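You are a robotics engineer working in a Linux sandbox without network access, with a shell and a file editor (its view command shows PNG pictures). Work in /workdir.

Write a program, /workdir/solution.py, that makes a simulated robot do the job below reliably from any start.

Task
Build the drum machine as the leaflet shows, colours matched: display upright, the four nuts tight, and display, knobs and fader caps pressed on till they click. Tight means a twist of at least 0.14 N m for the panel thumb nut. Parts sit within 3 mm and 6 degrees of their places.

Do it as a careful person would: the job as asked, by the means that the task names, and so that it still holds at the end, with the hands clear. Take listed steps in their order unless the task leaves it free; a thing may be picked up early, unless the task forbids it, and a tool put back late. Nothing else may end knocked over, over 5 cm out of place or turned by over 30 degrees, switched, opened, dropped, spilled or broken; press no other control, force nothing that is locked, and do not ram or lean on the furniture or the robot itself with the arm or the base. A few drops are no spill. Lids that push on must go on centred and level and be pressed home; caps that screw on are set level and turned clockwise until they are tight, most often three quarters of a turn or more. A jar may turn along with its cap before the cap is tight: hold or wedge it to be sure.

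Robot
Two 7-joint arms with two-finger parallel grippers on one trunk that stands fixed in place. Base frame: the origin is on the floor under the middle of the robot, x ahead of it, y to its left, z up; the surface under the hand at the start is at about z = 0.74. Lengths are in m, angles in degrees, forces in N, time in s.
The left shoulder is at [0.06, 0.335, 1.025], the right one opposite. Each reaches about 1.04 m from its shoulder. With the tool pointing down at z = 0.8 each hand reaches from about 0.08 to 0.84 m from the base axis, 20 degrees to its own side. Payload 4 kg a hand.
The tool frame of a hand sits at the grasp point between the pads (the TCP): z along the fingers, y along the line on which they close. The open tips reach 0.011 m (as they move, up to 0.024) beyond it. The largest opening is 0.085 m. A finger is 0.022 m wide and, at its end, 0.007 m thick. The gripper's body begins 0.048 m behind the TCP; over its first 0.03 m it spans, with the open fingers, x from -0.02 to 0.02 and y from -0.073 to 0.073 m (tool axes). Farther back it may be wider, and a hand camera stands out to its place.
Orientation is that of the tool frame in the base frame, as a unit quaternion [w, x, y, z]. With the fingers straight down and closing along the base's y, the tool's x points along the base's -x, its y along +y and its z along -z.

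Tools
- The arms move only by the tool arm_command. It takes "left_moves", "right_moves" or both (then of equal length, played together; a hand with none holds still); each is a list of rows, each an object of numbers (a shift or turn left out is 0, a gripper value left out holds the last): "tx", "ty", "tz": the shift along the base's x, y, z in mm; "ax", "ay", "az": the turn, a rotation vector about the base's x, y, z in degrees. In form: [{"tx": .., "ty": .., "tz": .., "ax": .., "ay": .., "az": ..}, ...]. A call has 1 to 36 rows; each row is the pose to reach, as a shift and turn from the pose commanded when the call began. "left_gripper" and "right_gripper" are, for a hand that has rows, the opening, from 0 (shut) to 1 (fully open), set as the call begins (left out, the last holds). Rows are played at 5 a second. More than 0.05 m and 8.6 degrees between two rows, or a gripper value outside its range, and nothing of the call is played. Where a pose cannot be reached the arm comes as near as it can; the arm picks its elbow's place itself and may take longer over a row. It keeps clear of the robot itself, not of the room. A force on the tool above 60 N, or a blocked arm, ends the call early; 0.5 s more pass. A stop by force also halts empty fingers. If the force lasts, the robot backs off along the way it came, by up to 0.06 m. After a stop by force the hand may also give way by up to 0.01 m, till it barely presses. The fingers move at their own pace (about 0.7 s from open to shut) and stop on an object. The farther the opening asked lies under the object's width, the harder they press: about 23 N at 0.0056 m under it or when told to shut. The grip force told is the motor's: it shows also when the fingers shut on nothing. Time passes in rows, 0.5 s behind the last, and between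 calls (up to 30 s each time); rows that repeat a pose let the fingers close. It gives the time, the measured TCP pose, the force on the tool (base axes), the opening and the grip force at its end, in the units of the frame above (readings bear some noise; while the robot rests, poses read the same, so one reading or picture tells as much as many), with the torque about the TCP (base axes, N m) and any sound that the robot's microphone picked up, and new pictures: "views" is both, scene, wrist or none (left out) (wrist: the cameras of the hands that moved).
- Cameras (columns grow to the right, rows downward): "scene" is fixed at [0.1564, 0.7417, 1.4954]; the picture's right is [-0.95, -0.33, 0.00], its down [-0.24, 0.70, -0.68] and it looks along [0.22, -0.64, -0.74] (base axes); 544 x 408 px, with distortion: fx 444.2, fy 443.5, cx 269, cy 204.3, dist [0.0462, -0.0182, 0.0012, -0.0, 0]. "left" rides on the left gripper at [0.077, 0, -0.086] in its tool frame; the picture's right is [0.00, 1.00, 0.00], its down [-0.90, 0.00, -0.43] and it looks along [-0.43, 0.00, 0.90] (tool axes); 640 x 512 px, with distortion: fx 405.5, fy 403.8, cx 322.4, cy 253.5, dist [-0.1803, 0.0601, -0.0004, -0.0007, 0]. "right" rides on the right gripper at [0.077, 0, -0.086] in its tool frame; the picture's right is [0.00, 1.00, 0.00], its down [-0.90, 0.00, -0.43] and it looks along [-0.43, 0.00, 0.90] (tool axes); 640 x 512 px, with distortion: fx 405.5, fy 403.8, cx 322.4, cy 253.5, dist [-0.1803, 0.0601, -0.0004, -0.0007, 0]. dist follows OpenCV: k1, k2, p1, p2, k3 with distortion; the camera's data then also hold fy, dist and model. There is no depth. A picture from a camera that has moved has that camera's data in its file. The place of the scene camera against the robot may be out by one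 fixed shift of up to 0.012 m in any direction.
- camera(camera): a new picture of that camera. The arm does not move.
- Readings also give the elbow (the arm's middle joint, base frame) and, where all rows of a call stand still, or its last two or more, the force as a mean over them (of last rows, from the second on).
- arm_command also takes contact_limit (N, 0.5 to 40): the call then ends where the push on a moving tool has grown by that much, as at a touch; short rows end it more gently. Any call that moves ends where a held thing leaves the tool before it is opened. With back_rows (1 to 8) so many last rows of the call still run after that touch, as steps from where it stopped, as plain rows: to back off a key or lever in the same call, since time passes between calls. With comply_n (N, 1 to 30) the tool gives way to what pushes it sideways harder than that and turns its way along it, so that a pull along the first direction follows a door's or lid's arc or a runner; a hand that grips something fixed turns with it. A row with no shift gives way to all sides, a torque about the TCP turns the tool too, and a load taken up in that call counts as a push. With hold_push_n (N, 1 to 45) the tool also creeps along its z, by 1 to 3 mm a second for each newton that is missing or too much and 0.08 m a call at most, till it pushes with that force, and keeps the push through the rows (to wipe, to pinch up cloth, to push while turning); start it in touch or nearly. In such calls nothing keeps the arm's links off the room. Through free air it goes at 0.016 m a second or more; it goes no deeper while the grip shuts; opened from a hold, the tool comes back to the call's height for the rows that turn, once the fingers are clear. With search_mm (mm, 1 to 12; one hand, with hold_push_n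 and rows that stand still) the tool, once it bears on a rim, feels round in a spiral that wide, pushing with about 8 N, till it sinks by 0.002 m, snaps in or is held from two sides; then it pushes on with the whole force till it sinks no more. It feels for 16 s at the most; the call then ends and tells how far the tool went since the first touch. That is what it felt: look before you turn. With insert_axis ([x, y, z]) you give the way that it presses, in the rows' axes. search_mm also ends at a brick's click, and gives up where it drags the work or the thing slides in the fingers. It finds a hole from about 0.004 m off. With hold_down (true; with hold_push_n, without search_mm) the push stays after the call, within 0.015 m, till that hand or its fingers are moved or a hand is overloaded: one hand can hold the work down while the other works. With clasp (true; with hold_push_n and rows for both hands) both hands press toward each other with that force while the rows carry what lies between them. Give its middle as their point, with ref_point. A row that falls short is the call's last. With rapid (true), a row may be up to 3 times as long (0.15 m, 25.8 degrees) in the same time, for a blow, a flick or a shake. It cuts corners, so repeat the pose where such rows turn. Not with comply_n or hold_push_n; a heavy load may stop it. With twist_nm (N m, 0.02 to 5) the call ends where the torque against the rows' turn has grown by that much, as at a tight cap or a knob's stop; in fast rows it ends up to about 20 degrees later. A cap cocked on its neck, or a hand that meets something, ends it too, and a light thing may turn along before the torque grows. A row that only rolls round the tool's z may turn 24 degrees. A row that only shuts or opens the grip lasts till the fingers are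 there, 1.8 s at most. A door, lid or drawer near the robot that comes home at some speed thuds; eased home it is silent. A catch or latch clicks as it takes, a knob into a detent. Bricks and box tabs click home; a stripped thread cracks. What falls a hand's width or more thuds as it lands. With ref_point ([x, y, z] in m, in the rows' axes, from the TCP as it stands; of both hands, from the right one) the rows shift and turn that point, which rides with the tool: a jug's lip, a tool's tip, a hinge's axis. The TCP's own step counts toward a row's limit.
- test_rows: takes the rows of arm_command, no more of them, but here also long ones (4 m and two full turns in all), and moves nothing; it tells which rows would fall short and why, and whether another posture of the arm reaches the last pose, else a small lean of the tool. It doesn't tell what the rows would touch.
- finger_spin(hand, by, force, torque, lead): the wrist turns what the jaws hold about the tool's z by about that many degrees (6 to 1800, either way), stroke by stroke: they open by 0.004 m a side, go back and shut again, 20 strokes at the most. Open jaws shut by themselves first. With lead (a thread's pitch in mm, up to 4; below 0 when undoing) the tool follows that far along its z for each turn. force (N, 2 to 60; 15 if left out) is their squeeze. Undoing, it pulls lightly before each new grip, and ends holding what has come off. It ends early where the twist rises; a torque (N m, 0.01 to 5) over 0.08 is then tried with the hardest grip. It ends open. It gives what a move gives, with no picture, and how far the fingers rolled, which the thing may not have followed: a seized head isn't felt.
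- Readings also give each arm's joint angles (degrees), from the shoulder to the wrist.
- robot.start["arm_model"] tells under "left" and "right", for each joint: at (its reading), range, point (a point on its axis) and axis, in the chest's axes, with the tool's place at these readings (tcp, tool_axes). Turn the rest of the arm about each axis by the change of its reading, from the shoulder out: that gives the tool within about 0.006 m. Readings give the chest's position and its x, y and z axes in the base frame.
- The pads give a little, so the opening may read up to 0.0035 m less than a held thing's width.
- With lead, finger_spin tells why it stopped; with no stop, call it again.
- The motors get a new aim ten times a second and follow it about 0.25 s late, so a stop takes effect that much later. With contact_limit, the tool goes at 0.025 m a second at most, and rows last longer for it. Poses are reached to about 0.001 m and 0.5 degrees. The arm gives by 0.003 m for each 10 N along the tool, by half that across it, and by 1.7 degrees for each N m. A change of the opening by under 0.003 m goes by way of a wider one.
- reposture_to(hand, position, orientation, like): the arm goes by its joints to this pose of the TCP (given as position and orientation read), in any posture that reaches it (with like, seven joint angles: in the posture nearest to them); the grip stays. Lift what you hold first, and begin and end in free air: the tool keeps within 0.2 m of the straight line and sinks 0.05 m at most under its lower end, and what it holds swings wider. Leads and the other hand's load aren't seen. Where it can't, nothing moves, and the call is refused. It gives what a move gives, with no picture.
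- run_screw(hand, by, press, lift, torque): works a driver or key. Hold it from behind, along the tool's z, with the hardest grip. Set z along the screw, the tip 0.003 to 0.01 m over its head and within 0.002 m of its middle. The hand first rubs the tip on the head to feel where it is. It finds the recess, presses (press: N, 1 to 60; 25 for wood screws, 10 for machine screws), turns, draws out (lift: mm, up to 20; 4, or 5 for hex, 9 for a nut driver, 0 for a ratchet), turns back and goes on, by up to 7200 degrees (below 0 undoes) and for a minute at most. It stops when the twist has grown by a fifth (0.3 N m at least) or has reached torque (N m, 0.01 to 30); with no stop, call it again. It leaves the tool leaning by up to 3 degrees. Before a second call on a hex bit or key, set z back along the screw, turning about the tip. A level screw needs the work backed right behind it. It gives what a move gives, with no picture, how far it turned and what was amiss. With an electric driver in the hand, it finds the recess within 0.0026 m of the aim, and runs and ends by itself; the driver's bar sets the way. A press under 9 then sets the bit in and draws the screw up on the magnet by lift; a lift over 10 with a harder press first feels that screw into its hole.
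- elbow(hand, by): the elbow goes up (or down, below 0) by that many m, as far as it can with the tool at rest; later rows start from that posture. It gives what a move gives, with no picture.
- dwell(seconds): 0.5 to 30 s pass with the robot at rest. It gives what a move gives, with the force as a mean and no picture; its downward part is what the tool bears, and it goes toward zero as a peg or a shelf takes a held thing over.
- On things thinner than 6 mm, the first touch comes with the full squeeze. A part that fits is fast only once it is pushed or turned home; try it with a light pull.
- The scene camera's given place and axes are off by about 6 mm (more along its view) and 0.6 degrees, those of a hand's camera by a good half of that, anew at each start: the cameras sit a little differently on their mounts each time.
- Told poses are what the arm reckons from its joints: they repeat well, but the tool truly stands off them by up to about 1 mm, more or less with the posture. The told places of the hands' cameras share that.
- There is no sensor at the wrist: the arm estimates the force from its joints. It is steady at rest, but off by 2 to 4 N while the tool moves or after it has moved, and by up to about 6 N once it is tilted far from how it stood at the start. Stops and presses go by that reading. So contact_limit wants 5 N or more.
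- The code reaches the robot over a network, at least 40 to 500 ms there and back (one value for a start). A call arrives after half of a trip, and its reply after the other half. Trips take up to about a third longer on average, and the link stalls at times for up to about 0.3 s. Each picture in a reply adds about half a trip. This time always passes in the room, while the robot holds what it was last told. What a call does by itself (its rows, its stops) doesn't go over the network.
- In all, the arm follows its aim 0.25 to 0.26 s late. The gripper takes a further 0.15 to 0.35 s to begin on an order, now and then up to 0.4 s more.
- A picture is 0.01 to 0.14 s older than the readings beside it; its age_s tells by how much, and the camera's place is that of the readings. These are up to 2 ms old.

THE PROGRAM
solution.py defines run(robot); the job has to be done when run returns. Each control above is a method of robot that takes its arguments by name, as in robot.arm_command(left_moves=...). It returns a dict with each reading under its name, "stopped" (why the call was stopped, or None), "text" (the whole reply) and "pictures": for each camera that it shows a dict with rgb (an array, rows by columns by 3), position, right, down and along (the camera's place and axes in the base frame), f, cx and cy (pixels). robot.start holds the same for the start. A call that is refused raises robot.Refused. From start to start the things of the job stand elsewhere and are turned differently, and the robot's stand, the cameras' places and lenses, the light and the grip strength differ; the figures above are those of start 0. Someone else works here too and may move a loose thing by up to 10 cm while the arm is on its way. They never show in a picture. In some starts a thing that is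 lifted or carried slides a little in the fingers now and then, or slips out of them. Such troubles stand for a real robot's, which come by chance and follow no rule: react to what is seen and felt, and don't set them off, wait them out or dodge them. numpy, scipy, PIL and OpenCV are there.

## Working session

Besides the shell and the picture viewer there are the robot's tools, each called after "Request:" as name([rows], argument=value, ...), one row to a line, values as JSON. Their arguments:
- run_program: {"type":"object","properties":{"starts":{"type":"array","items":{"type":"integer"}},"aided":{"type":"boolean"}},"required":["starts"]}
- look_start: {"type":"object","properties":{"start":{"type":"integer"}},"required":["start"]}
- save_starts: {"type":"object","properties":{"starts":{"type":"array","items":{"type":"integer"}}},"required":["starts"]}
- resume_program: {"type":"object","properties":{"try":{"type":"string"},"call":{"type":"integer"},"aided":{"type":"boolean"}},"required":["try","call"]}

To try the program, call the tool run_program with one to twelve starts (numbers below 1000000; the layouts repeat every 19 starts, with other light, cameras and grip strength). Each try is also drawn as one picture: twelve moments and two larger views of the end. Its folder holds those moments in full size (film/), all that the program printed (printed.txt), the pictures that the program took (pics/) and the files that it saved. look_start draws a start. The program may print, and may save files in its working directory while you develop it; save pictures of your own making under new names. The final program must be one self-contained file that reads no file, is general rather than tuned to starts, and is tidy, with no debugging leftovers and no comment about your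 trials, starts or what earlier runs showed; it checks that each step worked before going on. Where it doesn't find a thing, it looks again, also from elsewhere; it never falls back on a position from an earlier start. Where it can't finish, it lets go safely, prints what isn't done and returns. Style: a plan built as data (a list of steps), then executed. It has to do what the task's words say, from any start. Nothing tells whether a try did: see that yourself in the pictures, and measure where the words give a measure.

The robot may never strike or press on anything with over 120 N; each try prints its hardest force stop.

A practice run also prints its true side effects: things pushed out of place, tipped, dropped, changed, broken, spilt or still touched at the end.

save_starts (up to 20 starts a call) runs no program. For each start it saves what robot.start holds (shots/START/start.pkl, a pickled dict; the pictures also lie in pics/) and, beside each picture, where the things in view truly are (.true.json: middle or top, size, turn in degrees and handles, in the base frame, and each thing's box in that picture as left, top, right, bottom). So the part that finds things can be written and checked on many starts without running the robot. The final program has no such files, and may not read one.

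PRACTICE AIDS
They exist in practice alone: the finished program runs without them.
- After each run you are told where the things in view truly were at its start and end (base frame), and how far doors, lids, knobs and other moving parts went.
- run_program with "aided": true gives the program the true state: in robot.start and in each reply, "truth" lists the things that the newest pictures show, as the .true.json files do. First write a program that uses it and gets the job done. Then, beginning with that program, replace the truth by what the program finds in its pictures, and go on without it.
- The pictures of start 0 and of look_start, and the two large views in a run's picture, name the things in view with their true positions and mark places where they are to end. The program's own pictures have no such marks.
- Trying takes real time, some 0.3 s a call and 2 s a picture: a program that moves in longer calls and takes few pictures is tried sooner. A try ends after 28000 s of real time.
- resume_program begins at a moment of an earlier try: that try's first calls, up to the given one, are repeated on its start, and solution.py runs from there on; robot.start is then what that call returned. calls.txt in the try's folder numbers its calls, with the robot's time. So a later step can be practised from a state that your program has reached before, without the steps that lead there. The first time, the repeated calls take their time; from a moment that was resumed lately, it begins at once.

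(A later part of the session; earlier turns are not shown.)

```bash
cd /workdir; cat src/10_geometry.py src/20_shapes.py src/24_colour.py src/42_recognise.py src/45_relief.py; cat dev/trace.py dev/replay.py dev/dk.py dev/build.sh
```

```text
import itertools
from dataclasses import dataclass, field
from functools import cache, cached_property, partial

import cv2
import numpy as np
from scipy.spatial.transform import Rotation

MM = 0.001
X, Y, Z = np.eye(3)
HANDS = ("left", "right")


class Setback(Exception):
    """A step did not work out as meant."""


# ---------------------------------------------------------------- frames

def unit(v):
    v = np.asarray(v, float)
    return v / (np.linalg.norm(v, axis=-1, keepdims=True) + 1e-12)


def frame(rot=None, pos=(0, 0, 0)):
    pose = np.eye(4)
    if rot is not None:
        pose[:3, :3] = rot
    pose[:3, 3] = pos
    return pose


def turn(axis, degrees):
    return Rotation.from_rotvec(unit(axis) * degrees, degrees=True).as_matrix()


def turn_vector(rot):
    return Rotation.from_matrix(rot).as_rotvec(degrees=True)


def shift(x=0.0, y=0.0, z=0.0):
    return frame(None, (x, y, z))


def inverse(pose):
    return frame(pose[:3, :3].T, -pose[:3, :3].T @ pose[:3, 3])


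def carry(pose, points):
    return np.asarray(points) @ pose[:3, :3].T + pose[:3, 3]


def nudge(pose, step):
    """The pose moved in its own axes by a shift (m) and a rotation vector (rad)."""
    return pose @ frame(cv2.Rodrigues(np.array(step[3:6], float))[0], step[:3])


def blend(a, b, share):
    spin = turn_vector(b[:3, :3] @ a[:3, :3].T)
    return frame(turn(spin, np.linalg.norm(spin) * share) @ a[:3, :3], a[:3, 3] + (b[:3, 3] - a[:3, 3]) * share)


def twist_of(pose):
    """The step that nudges the identity into this pose."""
    return np.r_[pose[:3, 3], np.radians(turn_vector(pose[:3, :3]))]


def heading(pose):
    return np.degrees(np.arctan2(pose[1, 0] - pose[0, 1], pose[0, 0] + pose[1, 1]))


def tilt(pose):
    return np.degrees(np.arccos(np.clip(pose[2, 2], -1, 1)))


def level(pose):
    return frame(turn(Z, heading(pose)), pose[:3, 3])


def gap(a, b):
    """Distance (m) and angle (degrees) between two poses."""
    return np.linalg.norm(a[:3, 3] - b[:3, 3]), np.linalg.norm(turn_vector(a[:3, :3] @ b[:3, :3].T))


# ---------------------------------------------------------------- shapes

def oblong(width, depth, x=0.0, y=0.0):
    return np.array([[-1, -1], [1, -1], [1, 1], [-1, 1]]) * [width / 2, depth / 2] + [x, y]


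def circle(diameter, x=0.0, y=0.0, corners=32):
    a = np.arange(corners) * 2 * np.pi / corners
    return np.c_[np.cos(a), np.sin(a)] * diameter / 2 + [x, y]


def at_height(outline, z):
    return np.c_[outline, np.full(len(outline), z)] * MM


class Solid:
    """A convex body between two level outlines, in mm. `plain` ones hide things but show no edges."""

    def __init__(self, outline, bottom, top, upper=None, plain=False):
        low, high = at_height(outline, bottom), at_height(outline if upper is None else upper, top)
        low2, high2 = np.roll(low, -1, 0), np.roll(high, -1, 0)
        sides = unit(np.cross(low2 - low, high - low))
        self.corners = np.r_[low, high]
        self.centre = self.corners.mean(0)
        self.radius = np.linalg.norm(self.corners - self.centre, axis=1).max()
        self.normals = np.r_[sides, [Z, -Z]]
        self.offsets = np.r_[(sides * low).sum(1), top * MM, -bottom * MM]
        self.edges = []
        for i in range(0 if plain else len(low)):
            self.edges += [(low[i], low2[i], sides[i], -Z, False), (high[i], high2[i], sides[i], Z, False),
                           (low[i], high[i], sides[i], sides[i - 1], len(low) > 8)]

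    def depth(self, points):
        """How far the points lie inside; negative outside."""
        return (self.offsets - points @ self.normals.T).min(-1)

    def hides(self, points, eye):
        room = self.offsets - 0.00005 - points @ self.normals.T
        rate = (eye - points) @ self.normals.T
        with np.errstate(divide="ignore", invalid="ignore"):
            t = room / rate
        enter = np.where(rate < 0, t, 0).max(1)
        leave = np.where(rate > 0, t, 1).min(1)
        return (np.maximum(enter, 0) < leave) & ~((rate == 0) & (room < 0)).any(1)


class Shape:
    """Solids and flat marks, with points spread along all their edges."""

    def __init__(self, solids, marks=(), spacing=1.5):
        self.solids = solids
        self.marks = [Solid(outline + 1.5 * unit(outline - outline.mean(0)), z - 1, z, plain=True) for outline, z, _ in marks]
        self.corners = np.concatenate([s.corners for s in solids])
        edges = [e for s in solids for e in s.edges]
        for outline, z, facing in marks:
            ring = at_height(outline, z)
            edges += [(a, b, Z * facing, Z * facing, False) for a, b in zip(ring, np.roll(ring, -1, 0))]
        rows, owed = [], 0.0
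        for a, b, first, second, smooth in edges:
            share = np.linalg.norm(b - a) / (spacing * MM)
            if smooth:
                count = max(1, round(share))
            else:
                count = int(owed + share + 0.5)
                owed += share - count
            for k in range(count):
                rows.append(np.r_[a + (b - a) * (k + 0.5) / count, unit(b - a), first, second, smooth])
        rows = np.array(rows)
        self.points, self.along, self.first, self.second = (rows[:, i:i + 3] for i in (0, 3, 6, 9))
        self.smooth = rows[:, 12] > 0

    def hidden(self, points, eye, solids=None):
        hidden = np.zeros(len(points), bool)
        sight = unit(eye - points)
        for solid in solids or self.solids:
            offset = solid.centre - points
            near = np.flatnonzero(~hidden & ((offset ** 2).sum(1) - (offset * sight).sum(1) ** 2 < solid.radius ** 2))
            if len(near):
                hidden[near] = solid.hides(points[near], eye)
        return hidden

    def visible(self, eye):
        """Indices of the edge points seen from `eye`, and which of them lie on an outline."""
        a = (self.first * (eye - self.points)).sum(1) > 0
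        b = (self.second * (eye - self.points)).sum(1) > 0
        index = np.flatnonzero(np.where(self.smooth, a != b, a | b))
        index = index[~self.hidden(self.points[index], eye)]
        return index, (a != b)[index]


# ---------------------------------------------------------------- colours
# A tint is (log red/green, log blue/green); light is log green. A colour cast only shifts them.

UNSEEN, OTHER, BLUE_MAT, WOOD, CREAM, BLACK, RED, ORANGE, YELLOW, GREEN, BLUE = LABELS = range(11)
COLOUR_NAMES = {RED: "red", ORANGE: "orange", YELLOW: "yellow", GREEN: "green", BLUE: "blue"}
BACKDROPS = {BLUE_MAT: (-0.14, 0.10, 0.0), WOOD: (0.11, -0.28, 0.19), CREAM: (0.04, -0.13, 0.33)}
HUES = {RED: (-32, 25), ORANGE: (-68, -32), YELLOW: (-104, -68), GREEN: (-172, -112), BLUE: (95, 160)}


def tint_and_light(rgb):
    logs = np.log(cv2.GaussianBlur(rgb.astype(np.float32), (0, 0), 0.7) + 8)
    return logs[..., [0, 2]] - logs[..., 1:2], logs[..., 1]


def find_cast(views):
    """The shift of tints under which these pictures of one camera show mat, table and panel."""
    tints = np.concatenate([tint_and_light(v.rgb)[0][v.clear & (v.rgb[..., 1] > 70) & (v.rgb.max(2) < 250)] for v in views])
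    bins = np.linspace(-0.41, 0.41, 42)
    counts = [np.histogram2d(*(tints[::7] - known[:2]).T, (bins, bins))[0] for known in BACKDROPS.values()]
    votes = sum(np.sqrt(cv2.GaussianBlur(count, (0, 0), 1.2)) for count in counts)
    casts = np.stack(np.meshgrid(*[bins[1:] - 0.01] * 2, indexing="ij"), -1).reshape(-1, 2)
    return casts[np.argmax(votes.ravel() * np.exp(-0.5 * (casts ** 2).sum(1) / 0.35 ** 2))]


def balance(rgb, clear, cast):
    """Tint and light of each pixel, with the cast taken out and the lit mat at light 0."""
    tint, light = tint_and_light(rgb)
    tint -= cast
    lit = clear & (light > 4.2)
    tints, lights = tint[lit][::7], light[lit][::7]
    levels = np.concatenate([lights[np.linalg.norm(tints - known[:2], axis=1) < 0.06] - known[2] for known in BACKDROPS.values()])
    return tint, light - (np.percentile(levels, 60) if len(levels) > 300 else 4.95)


def label_colours(tint, light):
    labels = np.full(light.shape, OTHER, np.uint8)
    strength = np.linalg.norm(tint, axis=-1)
    hue = np.degrees(np.arctan2(tint[..., 1], tint[..., 0]))
    distances = np.stack([np.linalg.norm(tint - known[:2], axis=-1) for known in BACKDROPS.values()])
    for k, (label, known) in enumerate(BACKDROPS.items()):
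        labels[(distances.argmin(0) == k) & (distances[k] < 0.13) & (light > known[2] - (0.5 if label == CREAM else 1.2))] = label
    labels[(light < -1.25) | ((light < -0.3) & (np.linalg.norm(tint - [0, -0.02], axis=-1) < 0.085))] = BLACK
    for label, (low, high) in HUES.items():
        labels[(hue > low) & (hue <= high) & (strength > {BLUE: 0.34, GREEN: 0.22}.get(label, 0.52))] = label
    return labels


# ---------------------------------------------------------------- telling what a small part is, and how it lies

@cache
def attitudes(kind):
    """Rotations spread over all the ways in which a part can lie."""
    spins = [0] if kind.turns is None else range(0, min(180, 360 // len(kind.turns)), 15)
    found = []
    for slope in np.linspace(0, 180, 9)[:9 if kind in (PAD, NUT) else 5]:
        for bearing in np.linspace(0, 360, max(1, round(16 * np.sin(np.radians(slope)))), endpoint=False):
            found += [turn(Z, bearing) @ turn(Y, slope) @ turn(Z, spin) for spin in spins]
    return np.array(found)


def lookalikes(kind, pose):
    """The poses in which the part fills about the same room."""
    turns = {PAD: [], NUT: [(X, 180)], KNOB: [(X, 180)], CAP: [(X, 180)],
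             DISPLAY: [(X, 180), (Y, 180), (Z, 180), (X, 90), (X, -90), (Y + Z, 180), (Y - Z, 180)]}[kind]
    return [pose] + [pose @ shift(*kind.middle) @ frame(turn(*about)) @ shift(*-kind.middle) for about in turns]


def signs_seen(views, kind, pose):
    """From -1 to 1: how well the marks on the part's top and underside agree with this pose."""
    agreement, weights = 0.0, 0.3
    for view, sign in itertools.product(views, kind.signs):
        inner, outer = (carry(pose, at_height(patch, sign.z)) for patch in (sign.inner, sign.outer))
        facing = unit(view.eye - inner.mean(0)) @ pose[:3, 2] * (1 if sign.z else -1)
        if facing > 0.2 and view.shows(np.r_[inner, outer]).all():
            tint, light = view.balanced
            image = np.ascontiguousarray(tint[..., 0]) if sign.redness else light
            first, second = (view.sample(image, view.project(points)[None]).mean() for points in (inner, outer))
            share = (first - second) / sign.contrast if sign.contrast else 1 - abs(first - second) / (0.15 if sign.redness else 0.4)
            agreement += facing * (2 * np.clip(share, 0, 1) - 1)
            weights += facing
    return agreement / weights


class Sighting:
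    """What a few close pictures show round one place, each laid out on the level plane through it."""
    STEP, HALF = 0.001, 0.042

    def __init__(self, bench, views, part):
        self.bench, self.views, self.place = bench, views, part.place
        self.low = self.place[:2] - self.HALF
        points = lattice(self.low, self.place[:2] + self.HALF, self.STEP) + Z * self.place[2]
        self.labels = [bench.evidence(view, points, part) for view in views]
        self.lights = [view.sample(view.balanced[1], view.project(points)) for view in views]
        self.neighbours = bench.near(part)
        self.core = np.linalg.norm(points - self.place, axis=-1) < 0.012

    def colours(self):
        """The colours that fill a fair share of the place."""
        counts = np.bincount(np.concatenate([labels[self.core] for labels in self.labels]), minlength=len(LABELS))
        return [colour for colour in range(BLACK, BLUE + 1) if counts[colour] > 0.12 * counts[OTHER:].sum()]

    def votes(self, kind, colour):
        """For each picture, how much each cell speaks for or against being that part."""
        worth = np.full(len(LABELS), -0.6, np.float32)
        worth[[UNSEEN, OTHER, CREAM, BLUE_MAT]] = 0, 0.1, -0.1, -1
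        worth[{NUT: [ORANGE], DISPLAY: [RED, ORANGE]}.get(kind, [BLACK])] = 0.1 if kind in (NUT, DISPLAY) else -0.2
        worth[colour] = 1
        votes = [worth[labels] for labels in self.labels]
        if colour == BLACK:
            for cells, labels, light in zip(votes, self.labels, self.lights):
                cells[labels == BLUE_MAT] = np.clip((-0.8 - light[labels == BLUE_MAT]) / 0.35, -1, 0.6)
        return votes

    def support(self, votes, corners):
        """The votes within the outline of each of these sets of corners."""
        totals = np.zeros(len(corners))
        for view, cells in zip(self.views, votes):
            rays = corners - view.eye
            flat = view.eye[:2] + rays[..., :2] * (self.place[2] - view.eye[2]) / rays[..., 2:]
            for k, points in enumerate((16 * (flat - self.low)[..., ::-1] / self.STEP).astype(np.int32)):
                mask = cv2.fillConvexPoly(np.zeros_like(cells), cv2.convexHull(points), 1.0, shift=4)
                totals[k] += cells.ravel() @ mask.ravel()
        return totals

    def climb(self, votes, kind, centre, rot, steps):
        """Shifts and turns the part while that gains votes."""
        corners = kind.shape.corners - kind.middle
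        for distance, angle in steps:
            moves = [(np.zeros(3), np.eye(3))] + [(axis * distance, np.eye(3)) for axis in (X, Y, Z, -X, -Y, -Z)]
            moves += [(np.zeros(3), turn(axis, angle)) for axis in (X, Y, Z, -X, -Y, -Z) if angle]
            for _ in range(8):
                totals = self.support(votes, np.array([corners @ (spin @ rot).T + centre + way for way, spin in moves]))
                way, spin = moves[totals.argmax()]
                centre, rot = centre + way, spin @ rot
                if not totals.argmax():
                    break
        return totals.max(), centre, rot

    def outlines(self, kind, colour):
        """A few poses in which the part's outline fits the patch of this colour, with their votes."""
        votes, corners = self.votes(kind, colour), kind.shape.corners - kind.middle
        rots, centre = attitudes(kind), self.place
        some = rots[::1 if kind.turns is None else 5]
        for distance in (0.003, 0.0015):
            rot = some[self.support(votes, corners @ some.transpose(0, 2, 1) + centre).argmax()]
            centre = self.climb(votes, kind, centre, rot, ((distance, 0),))[1]
        totals = self.support(votes, corners @ rots.transpose(0, 2, 1) + centre)
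        upright = np.argmax(np.where(rots[:, 2, 2] > 0.99, totals, -np.inf))
        chosen = []
        for k in [upright, *np.argsort(-totals)]:
            if len(chosen) < 4 and all(abs(rots[k][:, 2] @ rots[other][:, 2]) < 0.8 for other in chosen):
                chosen.append(k)
        found = [self.climb(votes, kind, centre, rots[k], ((0.0015, 10), (0.0007, 5))) for k in chosen]
        found.append(self.climb(votes, kind, centre, rots[upright], ((0.0007, 0),)))
        return [(total, kind, colour, frame(rot, at - rot @ kind.middle)) for total, at, rot in found]
< truncated lines 330-406 >
...[..., :2] - AREA[0]) / MM).round().astype(int), 0, np.array(heights.shape) - 1)
        return heights[cells[..., 0], cells[..., 1]]

    def clearance(self, tool, width):
        """How far the hand stays over everything at this pose and opening."""
        fingers, body = (carry(tool, points) for points in finger_skins(round(width / MM)))
        return min((fingers[:, 2] - self.under(fingers, self.close)).min(), (body[:, 2] - self.under(body, self.wide)).min() - 0.004)


# ---- dev tracing
import pickle as _pickle, sys as _sys, time as _time, traceback as _tb
_now=[0.0,0]; _log=[None]
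def note(*a): print(f'[{_now[0]:.0f} #{_now[1]}]',*a,file=_log[0],flush=True)
def ps(T): return f"{np.round(T[:3,3]*1000,1).tolist()} hd{heading(T):.1f} t{tilt(T):.1f}"
class Recorder:
    def __init__(s,robot,path='replies.pkl'):
        s._r,s.start,s.Refused=robot,robot.start,robot.Refused; s.f=open(path,'wb') if path else None
        if s.f: _pickle.dump(robot.start,s.f)
    def __getattr__(s,name):
        def call(**k):
            _now[1]+=1
            try: r=getattr(s._r,name)(**k)
            except s.Refused as e:
                note('REFUSED',name,str(e)[:200]); s.f and _pickle.dump(str(e),s.f); raise
            _now[0]=r['time']
            if s.f: _pickle.dump(dict(r,pictures={c:dict(p,rgb=None) for c,p in r['pictures'].items()}),s.f); s.f.flush()
            h=k.get('hand') or ('left' if 'left_moves' in k else 'right')
            extra=[l[:150] for l in r['text'].split('\n') if l and not l.startswith(('left','right','chest','time','picture'))]
            opts={a:b for a,b in k.items() if a in('contact_limit','hold_push_n','search_mm')}
            if extra or name!='arm_command' or 'hold_push_n' in k: note('   ',name[:9],h,opts or '',np.round(np.array(r[h+'_position'])*1e3,1).tolist(),'F',r[h+'_contact_force'],'w',r[h+'_grip_width'],extra)
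            return r
        return call
_track=track
def track(views,shape,pose,*a,**k):
    out=_track(views,shape,pose,*a,**k); who=_sys._getframe(1).f_code.co_name
    if who=='<listcomp>': who=_sys._getframe(2).f_code.co_name
    if who not in('judge','find_large','find_table','tune_camera'): note('   ',who,f's{out[1]:.2f}',ps(inverse(pose)@out[0]))
    return out
def _wrap(cls,name,say):
    f=getattr(cls,name)
    def g(*a,**k):
        r=f(*a,**k); t=say(r,*a); t and note(t); return r
    setattr(cls,name,g)
def _th(t): return 'none' if t is None else f"{COLOUR_NAMES.get(t.colour,'')} {t.kind.name if t.kind else 'patch'} {np.round(t.place*1e3).astype(int).tolist()} t{tilt(t.pose):.0f}"
_wrap(Sighting,'verdicts',lambda r,s:f"    seen {len(s.views)}v at {np.round(s.place*1e3).astype(int).tolist()}: "+' | '.join(f'{m:.2f} e{e:.2f} {_th(t)}' for m,e,t in r[:2]))
_wrap(Planner,'next_move',lambda m,s,*a:f"  plan {_th(s.thing)}: "+('none' if m is None else f"{m.arm.name} {'seat' if m.seating else 'stage '+ps(m.goal)} cost{m.cost:.1f} w{m.grip.width:.3f}/{m.take.opening:.3f} lean{lean_of(s.thing.pose@m.grip.pose):.0f}"))
_wrap(Builder,'grasp',lambda r,s,m:f"    grasped w{m.arm.width}")
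_wrap(Builder,'lower',lambda r,s,seat,m:f"    lowered {r} {ps(inverse(m.goal)@m.arm.pose@inverse(m.grip.pose))} F{m.arm.force.tolist()}")
_wrap(Rig,'lettering',lambda r,*a:f'  lettering {r}')
_wrap(Rig,'take_stock',lambda r,s:f"  case {ps(s.bench.large[CASE].pose)} stock {len(s.bench.parts)}: "+' '.join(f"{COLOUR_NAMES.get(p.colour,'k')[0]}{p.breadth*1e3:.0f}@{p.place[0]*1e3:.0f},{p.place[1]*1e3:.0f}" for p in s.bench.parts if not p.fitted))
_wrap(Rig,'tune_camera',lambda r,s,h:f"  cam {np.round(twist_of(s.arms[HANDS.index(h)].mount_error)*[1e3,1e3,1e3,57.3,57.3,57.3],1).tolist()}")
_perform,_run,_init=perform,run,Setback.__init__
def _setback(s,*a): _init(s,*a); note('!! SETBACK',*a)
Setback.__init__=_setback
def perform(b,step):
    if not step.title.startswith('secure') or 'nut' in step.title: note('STEP',step.title)
    return _perform(b,step)
def run(robot,path='replies.pkl',log='log.txt'):
    _log[0]=open(log,'w') if log else _sys.stdout
    try: _run(Recorder(robot,path))
    finally: note('END cpu',round(_time.process_time())); print('time',_now[0])
"""replay helpers: R=replies('020_start0'); R[n] = reply of call n (0 = start), with pictures"""
import sys,glob,pickle,types,os
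os.environ['OMP_NUM_THREADS']=os.environ['OPENBLAS_NUM_THREADS']='1'
sys.path.insert(0,'/workdir/dev')
from dk import *
class replies:
    def __init__(s,run):
        s.run=run; s.all=[]; f=open(f'/workdir/runs/{run}/replies.pkl','rb')
        while True:
            try: s.all.append(pickle.load(f))
            except EOFError: break
    def __getitem__(s,n):
        r=s.all[n]
        if n and not isinstance(r,str):
            r=dict(r,pictures={c:dict(p,rgb=cv2.imread(f'/workdir/runs/{s.run}/pics/{n:03}_{c}.png')[:,:,::-1].copy()) for c,p in r['pictures'].items()})
        return r
class Stop(BaseException): pass
class Player:
    """feeds the recorded replies to the program; raises Stop before call `until`"""
    class Refused(Exception): pass
    def __init__(s,run,until): s.R=replies(run); s.start=s.R[0]; s.n=0; s.until=until; s.sent={}
    def __getattr__(s,name):
        def call(**k):
            if s.n+1>=s.until: raise Stop
            s.n+=1; s.sent[s.n]=(name,k); r=s.R[s.n]
            if isinstance(r,str): raise s.Refused(r)
            return r
        return call
def state(run,until):
    """the program of that run, replayed: gives its namespace, builder and player"""
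    src=open(f'/workdir/runs/{run}/solution.py').read().split('# ---- dev tracing')[0]
    m=types.ModuleType('sol'); sys.modules['sol']=m; exec(compile(src,'sol','exec'),m.__dict__)
    p=Player(run,until); b=m.Builder(p)
    try:
        for st in m.make_plan():
            if not m.perform(b,st): break
    except Stop: pass
    return m,b,p
def viewat(R,n,arm):
    r=R[n]; a=types.SimpleNamespace(mount=arm.mount,mount_error=arm.mount_error,cast=arm.cast,name=arm.name,width=r[arm.name+'_grip_width']); return View(r['pictures'][arm.name],a)
def toolat(R,n,h):
    r=R.all[n]; w,x,y,z=r[h+'_orientation']; return frame(Rotation.from_quat([x,y,z,w]).as_matrix(),r[h+'_position'])
import glob,pickle,types,sys
for _f in sorted(glob.glob('/workdir/src/[0-8]*.py')): exec(open(_f).read())
def load(path,fix=None):
    p=pickle.load(open('/workdir/runs/'+path+'.pkl','rb'))
    arm=types.SimpleNamespace(mount=p['mount'],mount_error=p['fix'] if fix is None else fix,width=p['width'],name=p['hand'],cast=p.get('cast',np.zeros(2)))
    return View(p,arm)
def ps(T): return f"{np.round(T[:3,3]*1000,2)} hd {heading(T):.2f} tilt {tilt(T):.2f}"
def draw(v,items,sc=2,box=None,gamma=1):
    im=cv2.resize((255*(v.rgb[:,:,::-1]/255.)**gamma).astype(np.uint8),None,fx=sc,fy=sc,interpolation=cv2.INTER_CUBIC)
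    for shape,pose in items:
        idx,_=shape.visible(carry(inverse(pose),v.eye)); P=carry(pose,shape.points[idx])
        if not len(P): continue
        for u in v.project(P[v.shows(P)]):
            cv2.circle(im,(int(round((u[0]+.5)*sc-.5)),int(round((u[1]+.5)*sc-.5))),0 if sc<4 else 1,(255,0,255),-1)
    if box is not None:
        im=cv2.copyMakeBorder(im,200*sc,200*sc,200*sc,200*sc,0); im=im[(box[1]+200)*sc:(box[3]+200)*sc,(box[0]+200)*sc:(box[2]+200)*sc]
    return im
def around(v,p,r): u=np.clip(v.project(np.array(p)),0,[640,512]).astype(int); return (u[0]-r,u[1]-r,u[0]+r,u[1]+r)
def grid(ims,cols,path='/workdir/view/a.png'):
    H=max(i.shape[0] for i in ims);W=max(i.shape[1] for i in ims)
    ims=[np.pad(i,((0,H-i.shape[0]),(0,W-i.shape[1]),(0,0))) for i in ims]
    while len(ims)%cols: ims.append(np.zeros_like(ims[0]))
    cv2.imwrite(path,np.vstack([np.hstack(ims[i:i+cols]) for i in range(0,len(ims),cols)]))
def fitdims(views,build,P,T,freepose=(),reaches=(3,2,1.5,1.5,1.2),cover=()):
    P=dict(P); keys=list(P)
    for reach in reaches:
        sh=build(**P); obs=[v.edges(sh,T,reach,cover) for v in views]; w=np.concatenate([o.weight for o in obs])
        from scipy.spatial import cKDTree
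        idx=[cKDTree(sh.points).query(o.points)[1] if len(o.points) else np.zeros(0,int) for o in obs]
        def res(x):
            s=build(**{k:P[k]+x[i] for i,k in enumerate(keys)})
            st=np.zeros(6); st[list(freepose)]=x[len(keys):]; Q=nudge(T,st)
            return np.concatenate([((v.project(carry(Q,s.points[i]))-o.found)*o.across).sum(1) for v,i,o in zip(views,idx,obs)])
        x=robust_step(res,w,reach/3,np.r_[[1.]*len(keys),FREE[list(freepose)]])
        for i,k in enumerate(keys): P[k]+=x[i]
        st=np.zeros(6); st[list(freepose)]=x[len(keys):]; T=nudge(T,st)
    print(', '.join(f'{k}={v:.2f}' for k,v in P.items()),'|',ps(T))
    return P,T
PAL=np.array([(90,0,90),(128,128,128),(120,90,60),(110,170,200),(235,245,245),(0,0,0),(0,0,255),(0,128,255),(0,255,255),(0,200,0),(255,0,0)],np.uint8)
def lab(v): im=PAL[v.labels]; im[~v.clear]=(90,0,90); return im
def startview(s,h):
    st=pickle.load(open(f'/workdir/shots/{s}/start.pkl','rb')); return View(st['pictures'][h],Arm(types.SimpleNamespace(start=st),h))

def loadsurvey(run):
    V=[load(f[14:-4]) for f in sorted(glob.glob(f'/workdir/runs/{run}/sv*.pkl'))]
    for h in HANDS:
        W=[v for v in V if v.arm.name==h]; c=find_cast(W)
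        for v in W: v.arm.cast=c
    return V

def loadworld(run):
    V=[load(f[14:-4]) for f in sorted(glob.glob(f'/workdir/runs/{run}/sv*.pkl'))]
    w=pickle.load(open(f'/workdir/runs/{run}/world.pkl','rb'))
    b=Bench(); b.find_table(V)
    for k in (BOARD,PANEL,CASE): b.large[k]=Thing(k,w['large'][k.name])
    b.parts=[Thing(None,shift(*p),c,br) for p,c,br in w['cands']]
    W=[[load(f'{run}/p{n}_{i}') for i in range(3)] for n in range(len(b.parts))]
    return b,V,W
#!/bin/bash
# usage: build.sh [extra dev files appended]   (no argument = the final program)
cd /workdir
cat src/*.py "$@" > solution.py
python3 -m py_compile solution.py
```

```bash
cd /workdir; sed -n 108,170p src/42_recognise.py; cat src/45_relief.py; ls runs/020_start0; ls runs/020_start0/pics | head -20; head -12 runs/020_start0/calls.txt | cut -c1-200; ls runs/020_start10
```

```text
        found = [self.climb(votes, kind, centre, rots[k], ((0.0015, 10), (0.0007, 5))) for k in chosen]
        found.append(self.climb(votes, kind, centre, rots[upright], ((0.0007, 0),)))
        return [(total, kind, colour, frame(rot, at - rot @ kind.middle)) for total, at, rot in found]

    def judge(self, kind, colour, pose, most):
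        """Fits the edges from this pose on; gives a merit and the part."""
        pose, edges = track(self.views, kind.shape, pose, (5, 3, 2, 1.5), FREE, self.neighbours)
        corners = carry(pose, kind.shape.corners)
        filled = self.support(self.votes(kind, colour), corners[None])[0] / most
        sunk = (self.bench.floor(corners, -0.003) - corners[:, 2]).max()
        afloat = (corners[:, 2] - self.bench.floor(corners, 0.003)).min()
        merit = filled + edges + 0.25 * signs_seen(self.views, kind, pose) - np.clip((max(sunk, afloat) - 0.0012) / 0.008, 0, 0.35)
        return merit, edges, Thing(kind, pose, colour)

    def verdicts(self):
        guesses = [guess for colour in self.colours() for kind in SMALL_KINDS if colour in kind.colours for guess in self.outlines(kind, colour)]
        most = max((guess[0] for guess in guesses), default=0)
        verdicts, tried = [], []
        for total, kind, colour, guess in sorted(guesses, key=lambda guess: -guess[0]):
            for pose in lookalikes(kind, guess) if total > max(0.8 * most, 60 * len(self.views)) else ():
                if not any(kind is other and alike(kind, pose, earlier, 0.002, 9) for other, earlier in tried):
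                    tried.append((kind, pose))
                    verdicts.append(self.judge(kind, colour, pose, most))
        return sorted(verdicts, key=lambda verdict: -verdict[0])

    def recognise(self):
        """The small part that explains the pictures best, or None; and whether that is beyond doubt."""
        verdicts = self.verdicts()
        if not verdicts:
            return None, True
        merit, edges, part = verdicts[0]
        if merit < 1.1 or edges < 0.24:
            return None, False
        rivals = [other for other, _, rival in verdicts if rival.kind is not part.kind or not alike(part.kind, part.pose, rival.pose, 0.003, 12)]
        part.pose, part.breadth = squared_up(part.kind, part.pose), np.sqrt(part.kind.size[:2].prod())
        return part, edges > 0.35 and merit - max(rivals, default=0) > 0.15


def squared_up(kind, pose):
    """The pose set level if it nearly is; a round part is also turned so that its x is level."""
    if tilt(pose) < 7:
        rot = level(pose)[:3, :3]
    elif kind.turns is None:
        across = unit(np.cross(Z, pose[:3, 2]))
        rot = np.c_[across, np.cross(pose[:3, 2], across), pose[:3, 2]]
    else:
        rot = pose[:3, :3]
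    return frame(rot, carry(pose, kind.middle) - rot @ kind.middle)


def alike(kind, a, b, distance, angle):
    """Whether two poses of a part differ by no more than this, its symmetry aside."""
    if kind.turns is None:
        off = tilt(inverse(a) @ b)
    else:
        off = min(gap(a @ frame(turn(Z, spin)), b)[1] for spin in kind.turns)
    return off < angle and np.linalg.norm(carry(a, kind.middle) - carry(b, kind.middle)) < distance


# ---------------------------------------------------------------- room for the hand

class Relief:
    """The height of all that is known, seen from above, with a cell for each mm."""

    def __init__(self, bench, without=None, reserved=()):
        size = tuple(((AREA[1] - AREA[0]) / MM).round().astype(int)[::-1])
        slope = 2 * bench.STEP * cv2.distanceTransform(bench.clutter.astype(np.uint8), cv2.DIST_L2, 3)
        self.heights = bench.table + cv2.resize(np.where(bench.clutter, np.minimum(0.02 + slope, 0.3), 0), size).astype(np.float32)
        things = [bench.mat, *bench.rests.values(), *bench.known(without), *reserved]
        bodies = [carry(thing.pose, solid.corners) for thing in things for solid in thing.kind.shape.solids]
        for part in bench.parts:
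            if part.kind is None and part is not without:
                bodies.append(at_height(circle(1.3 * part.breadth / MM + 4), 14) + part.place)
        for corners in sorted(bodies, key=lambda corners: corners[:, 2].max()):
            outline = cv2.convexHull((16 * (corners[:, 1::-1] - AREA[0, ::-1]) / MM).astype(np.int32))
            cv2.fillConvexPoly(self.heights, outline, float(corners[:, 2].max()), shift=4)
        self.close, self.wide = cv2.dilate(self.heights, disc(3)), cv2.dilate(self.heights, disc(15))

    def under(self, points, heights):
        cells = np.clip(((points[..., :2] - AREA[0]) / MM).round().astype(int), 0, np.array(heights.shape) - 1)
        return heights[cells[..., 0], cells[..., 1]]

    def clearance(self, tool, width):
        """How far the hand stays over everything at this pose and opening."""
        fingers, body = (carry(tool, points) for points in finger_skins(round(width / MM)))
        return min((fingers[:, 2] - self.under(fingers, self.close)).min(), (body[:, 2] - self.under(body, self.wide)).min() - 0.004)
calls.txt
film
film.png
log.txt
pics
printed.txt
replies.pkl
solution.py
000_left.json
000_left.png
000_right.json
000_right.png
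000_scene.json
000_scene.png
004_left.json
004_left.png
006_left.json
006_left.png
007_left.json
007_left.png
009_left.json
009_left.png
012_right.json
012_right.png
013_right.json
013_right.png
015_right.json
015_right.png
1 7.9 s arm_command
2 8.9 s arm_command
3 15.9 s arm_command
4 19.5 s arm_command
5 23.4 s arm_command
6 27.0 s arm_command
7 31.0 s arm_command
8 35.9 s arm_command
9 39.4 s arm_command
10 43.3 s arm_command
11 46.9 s arm_command
12 55.1 s arm_command
calls.txt
film
film.png
log.txt
pics
printed.txt
replies.pkl
solution.py
```

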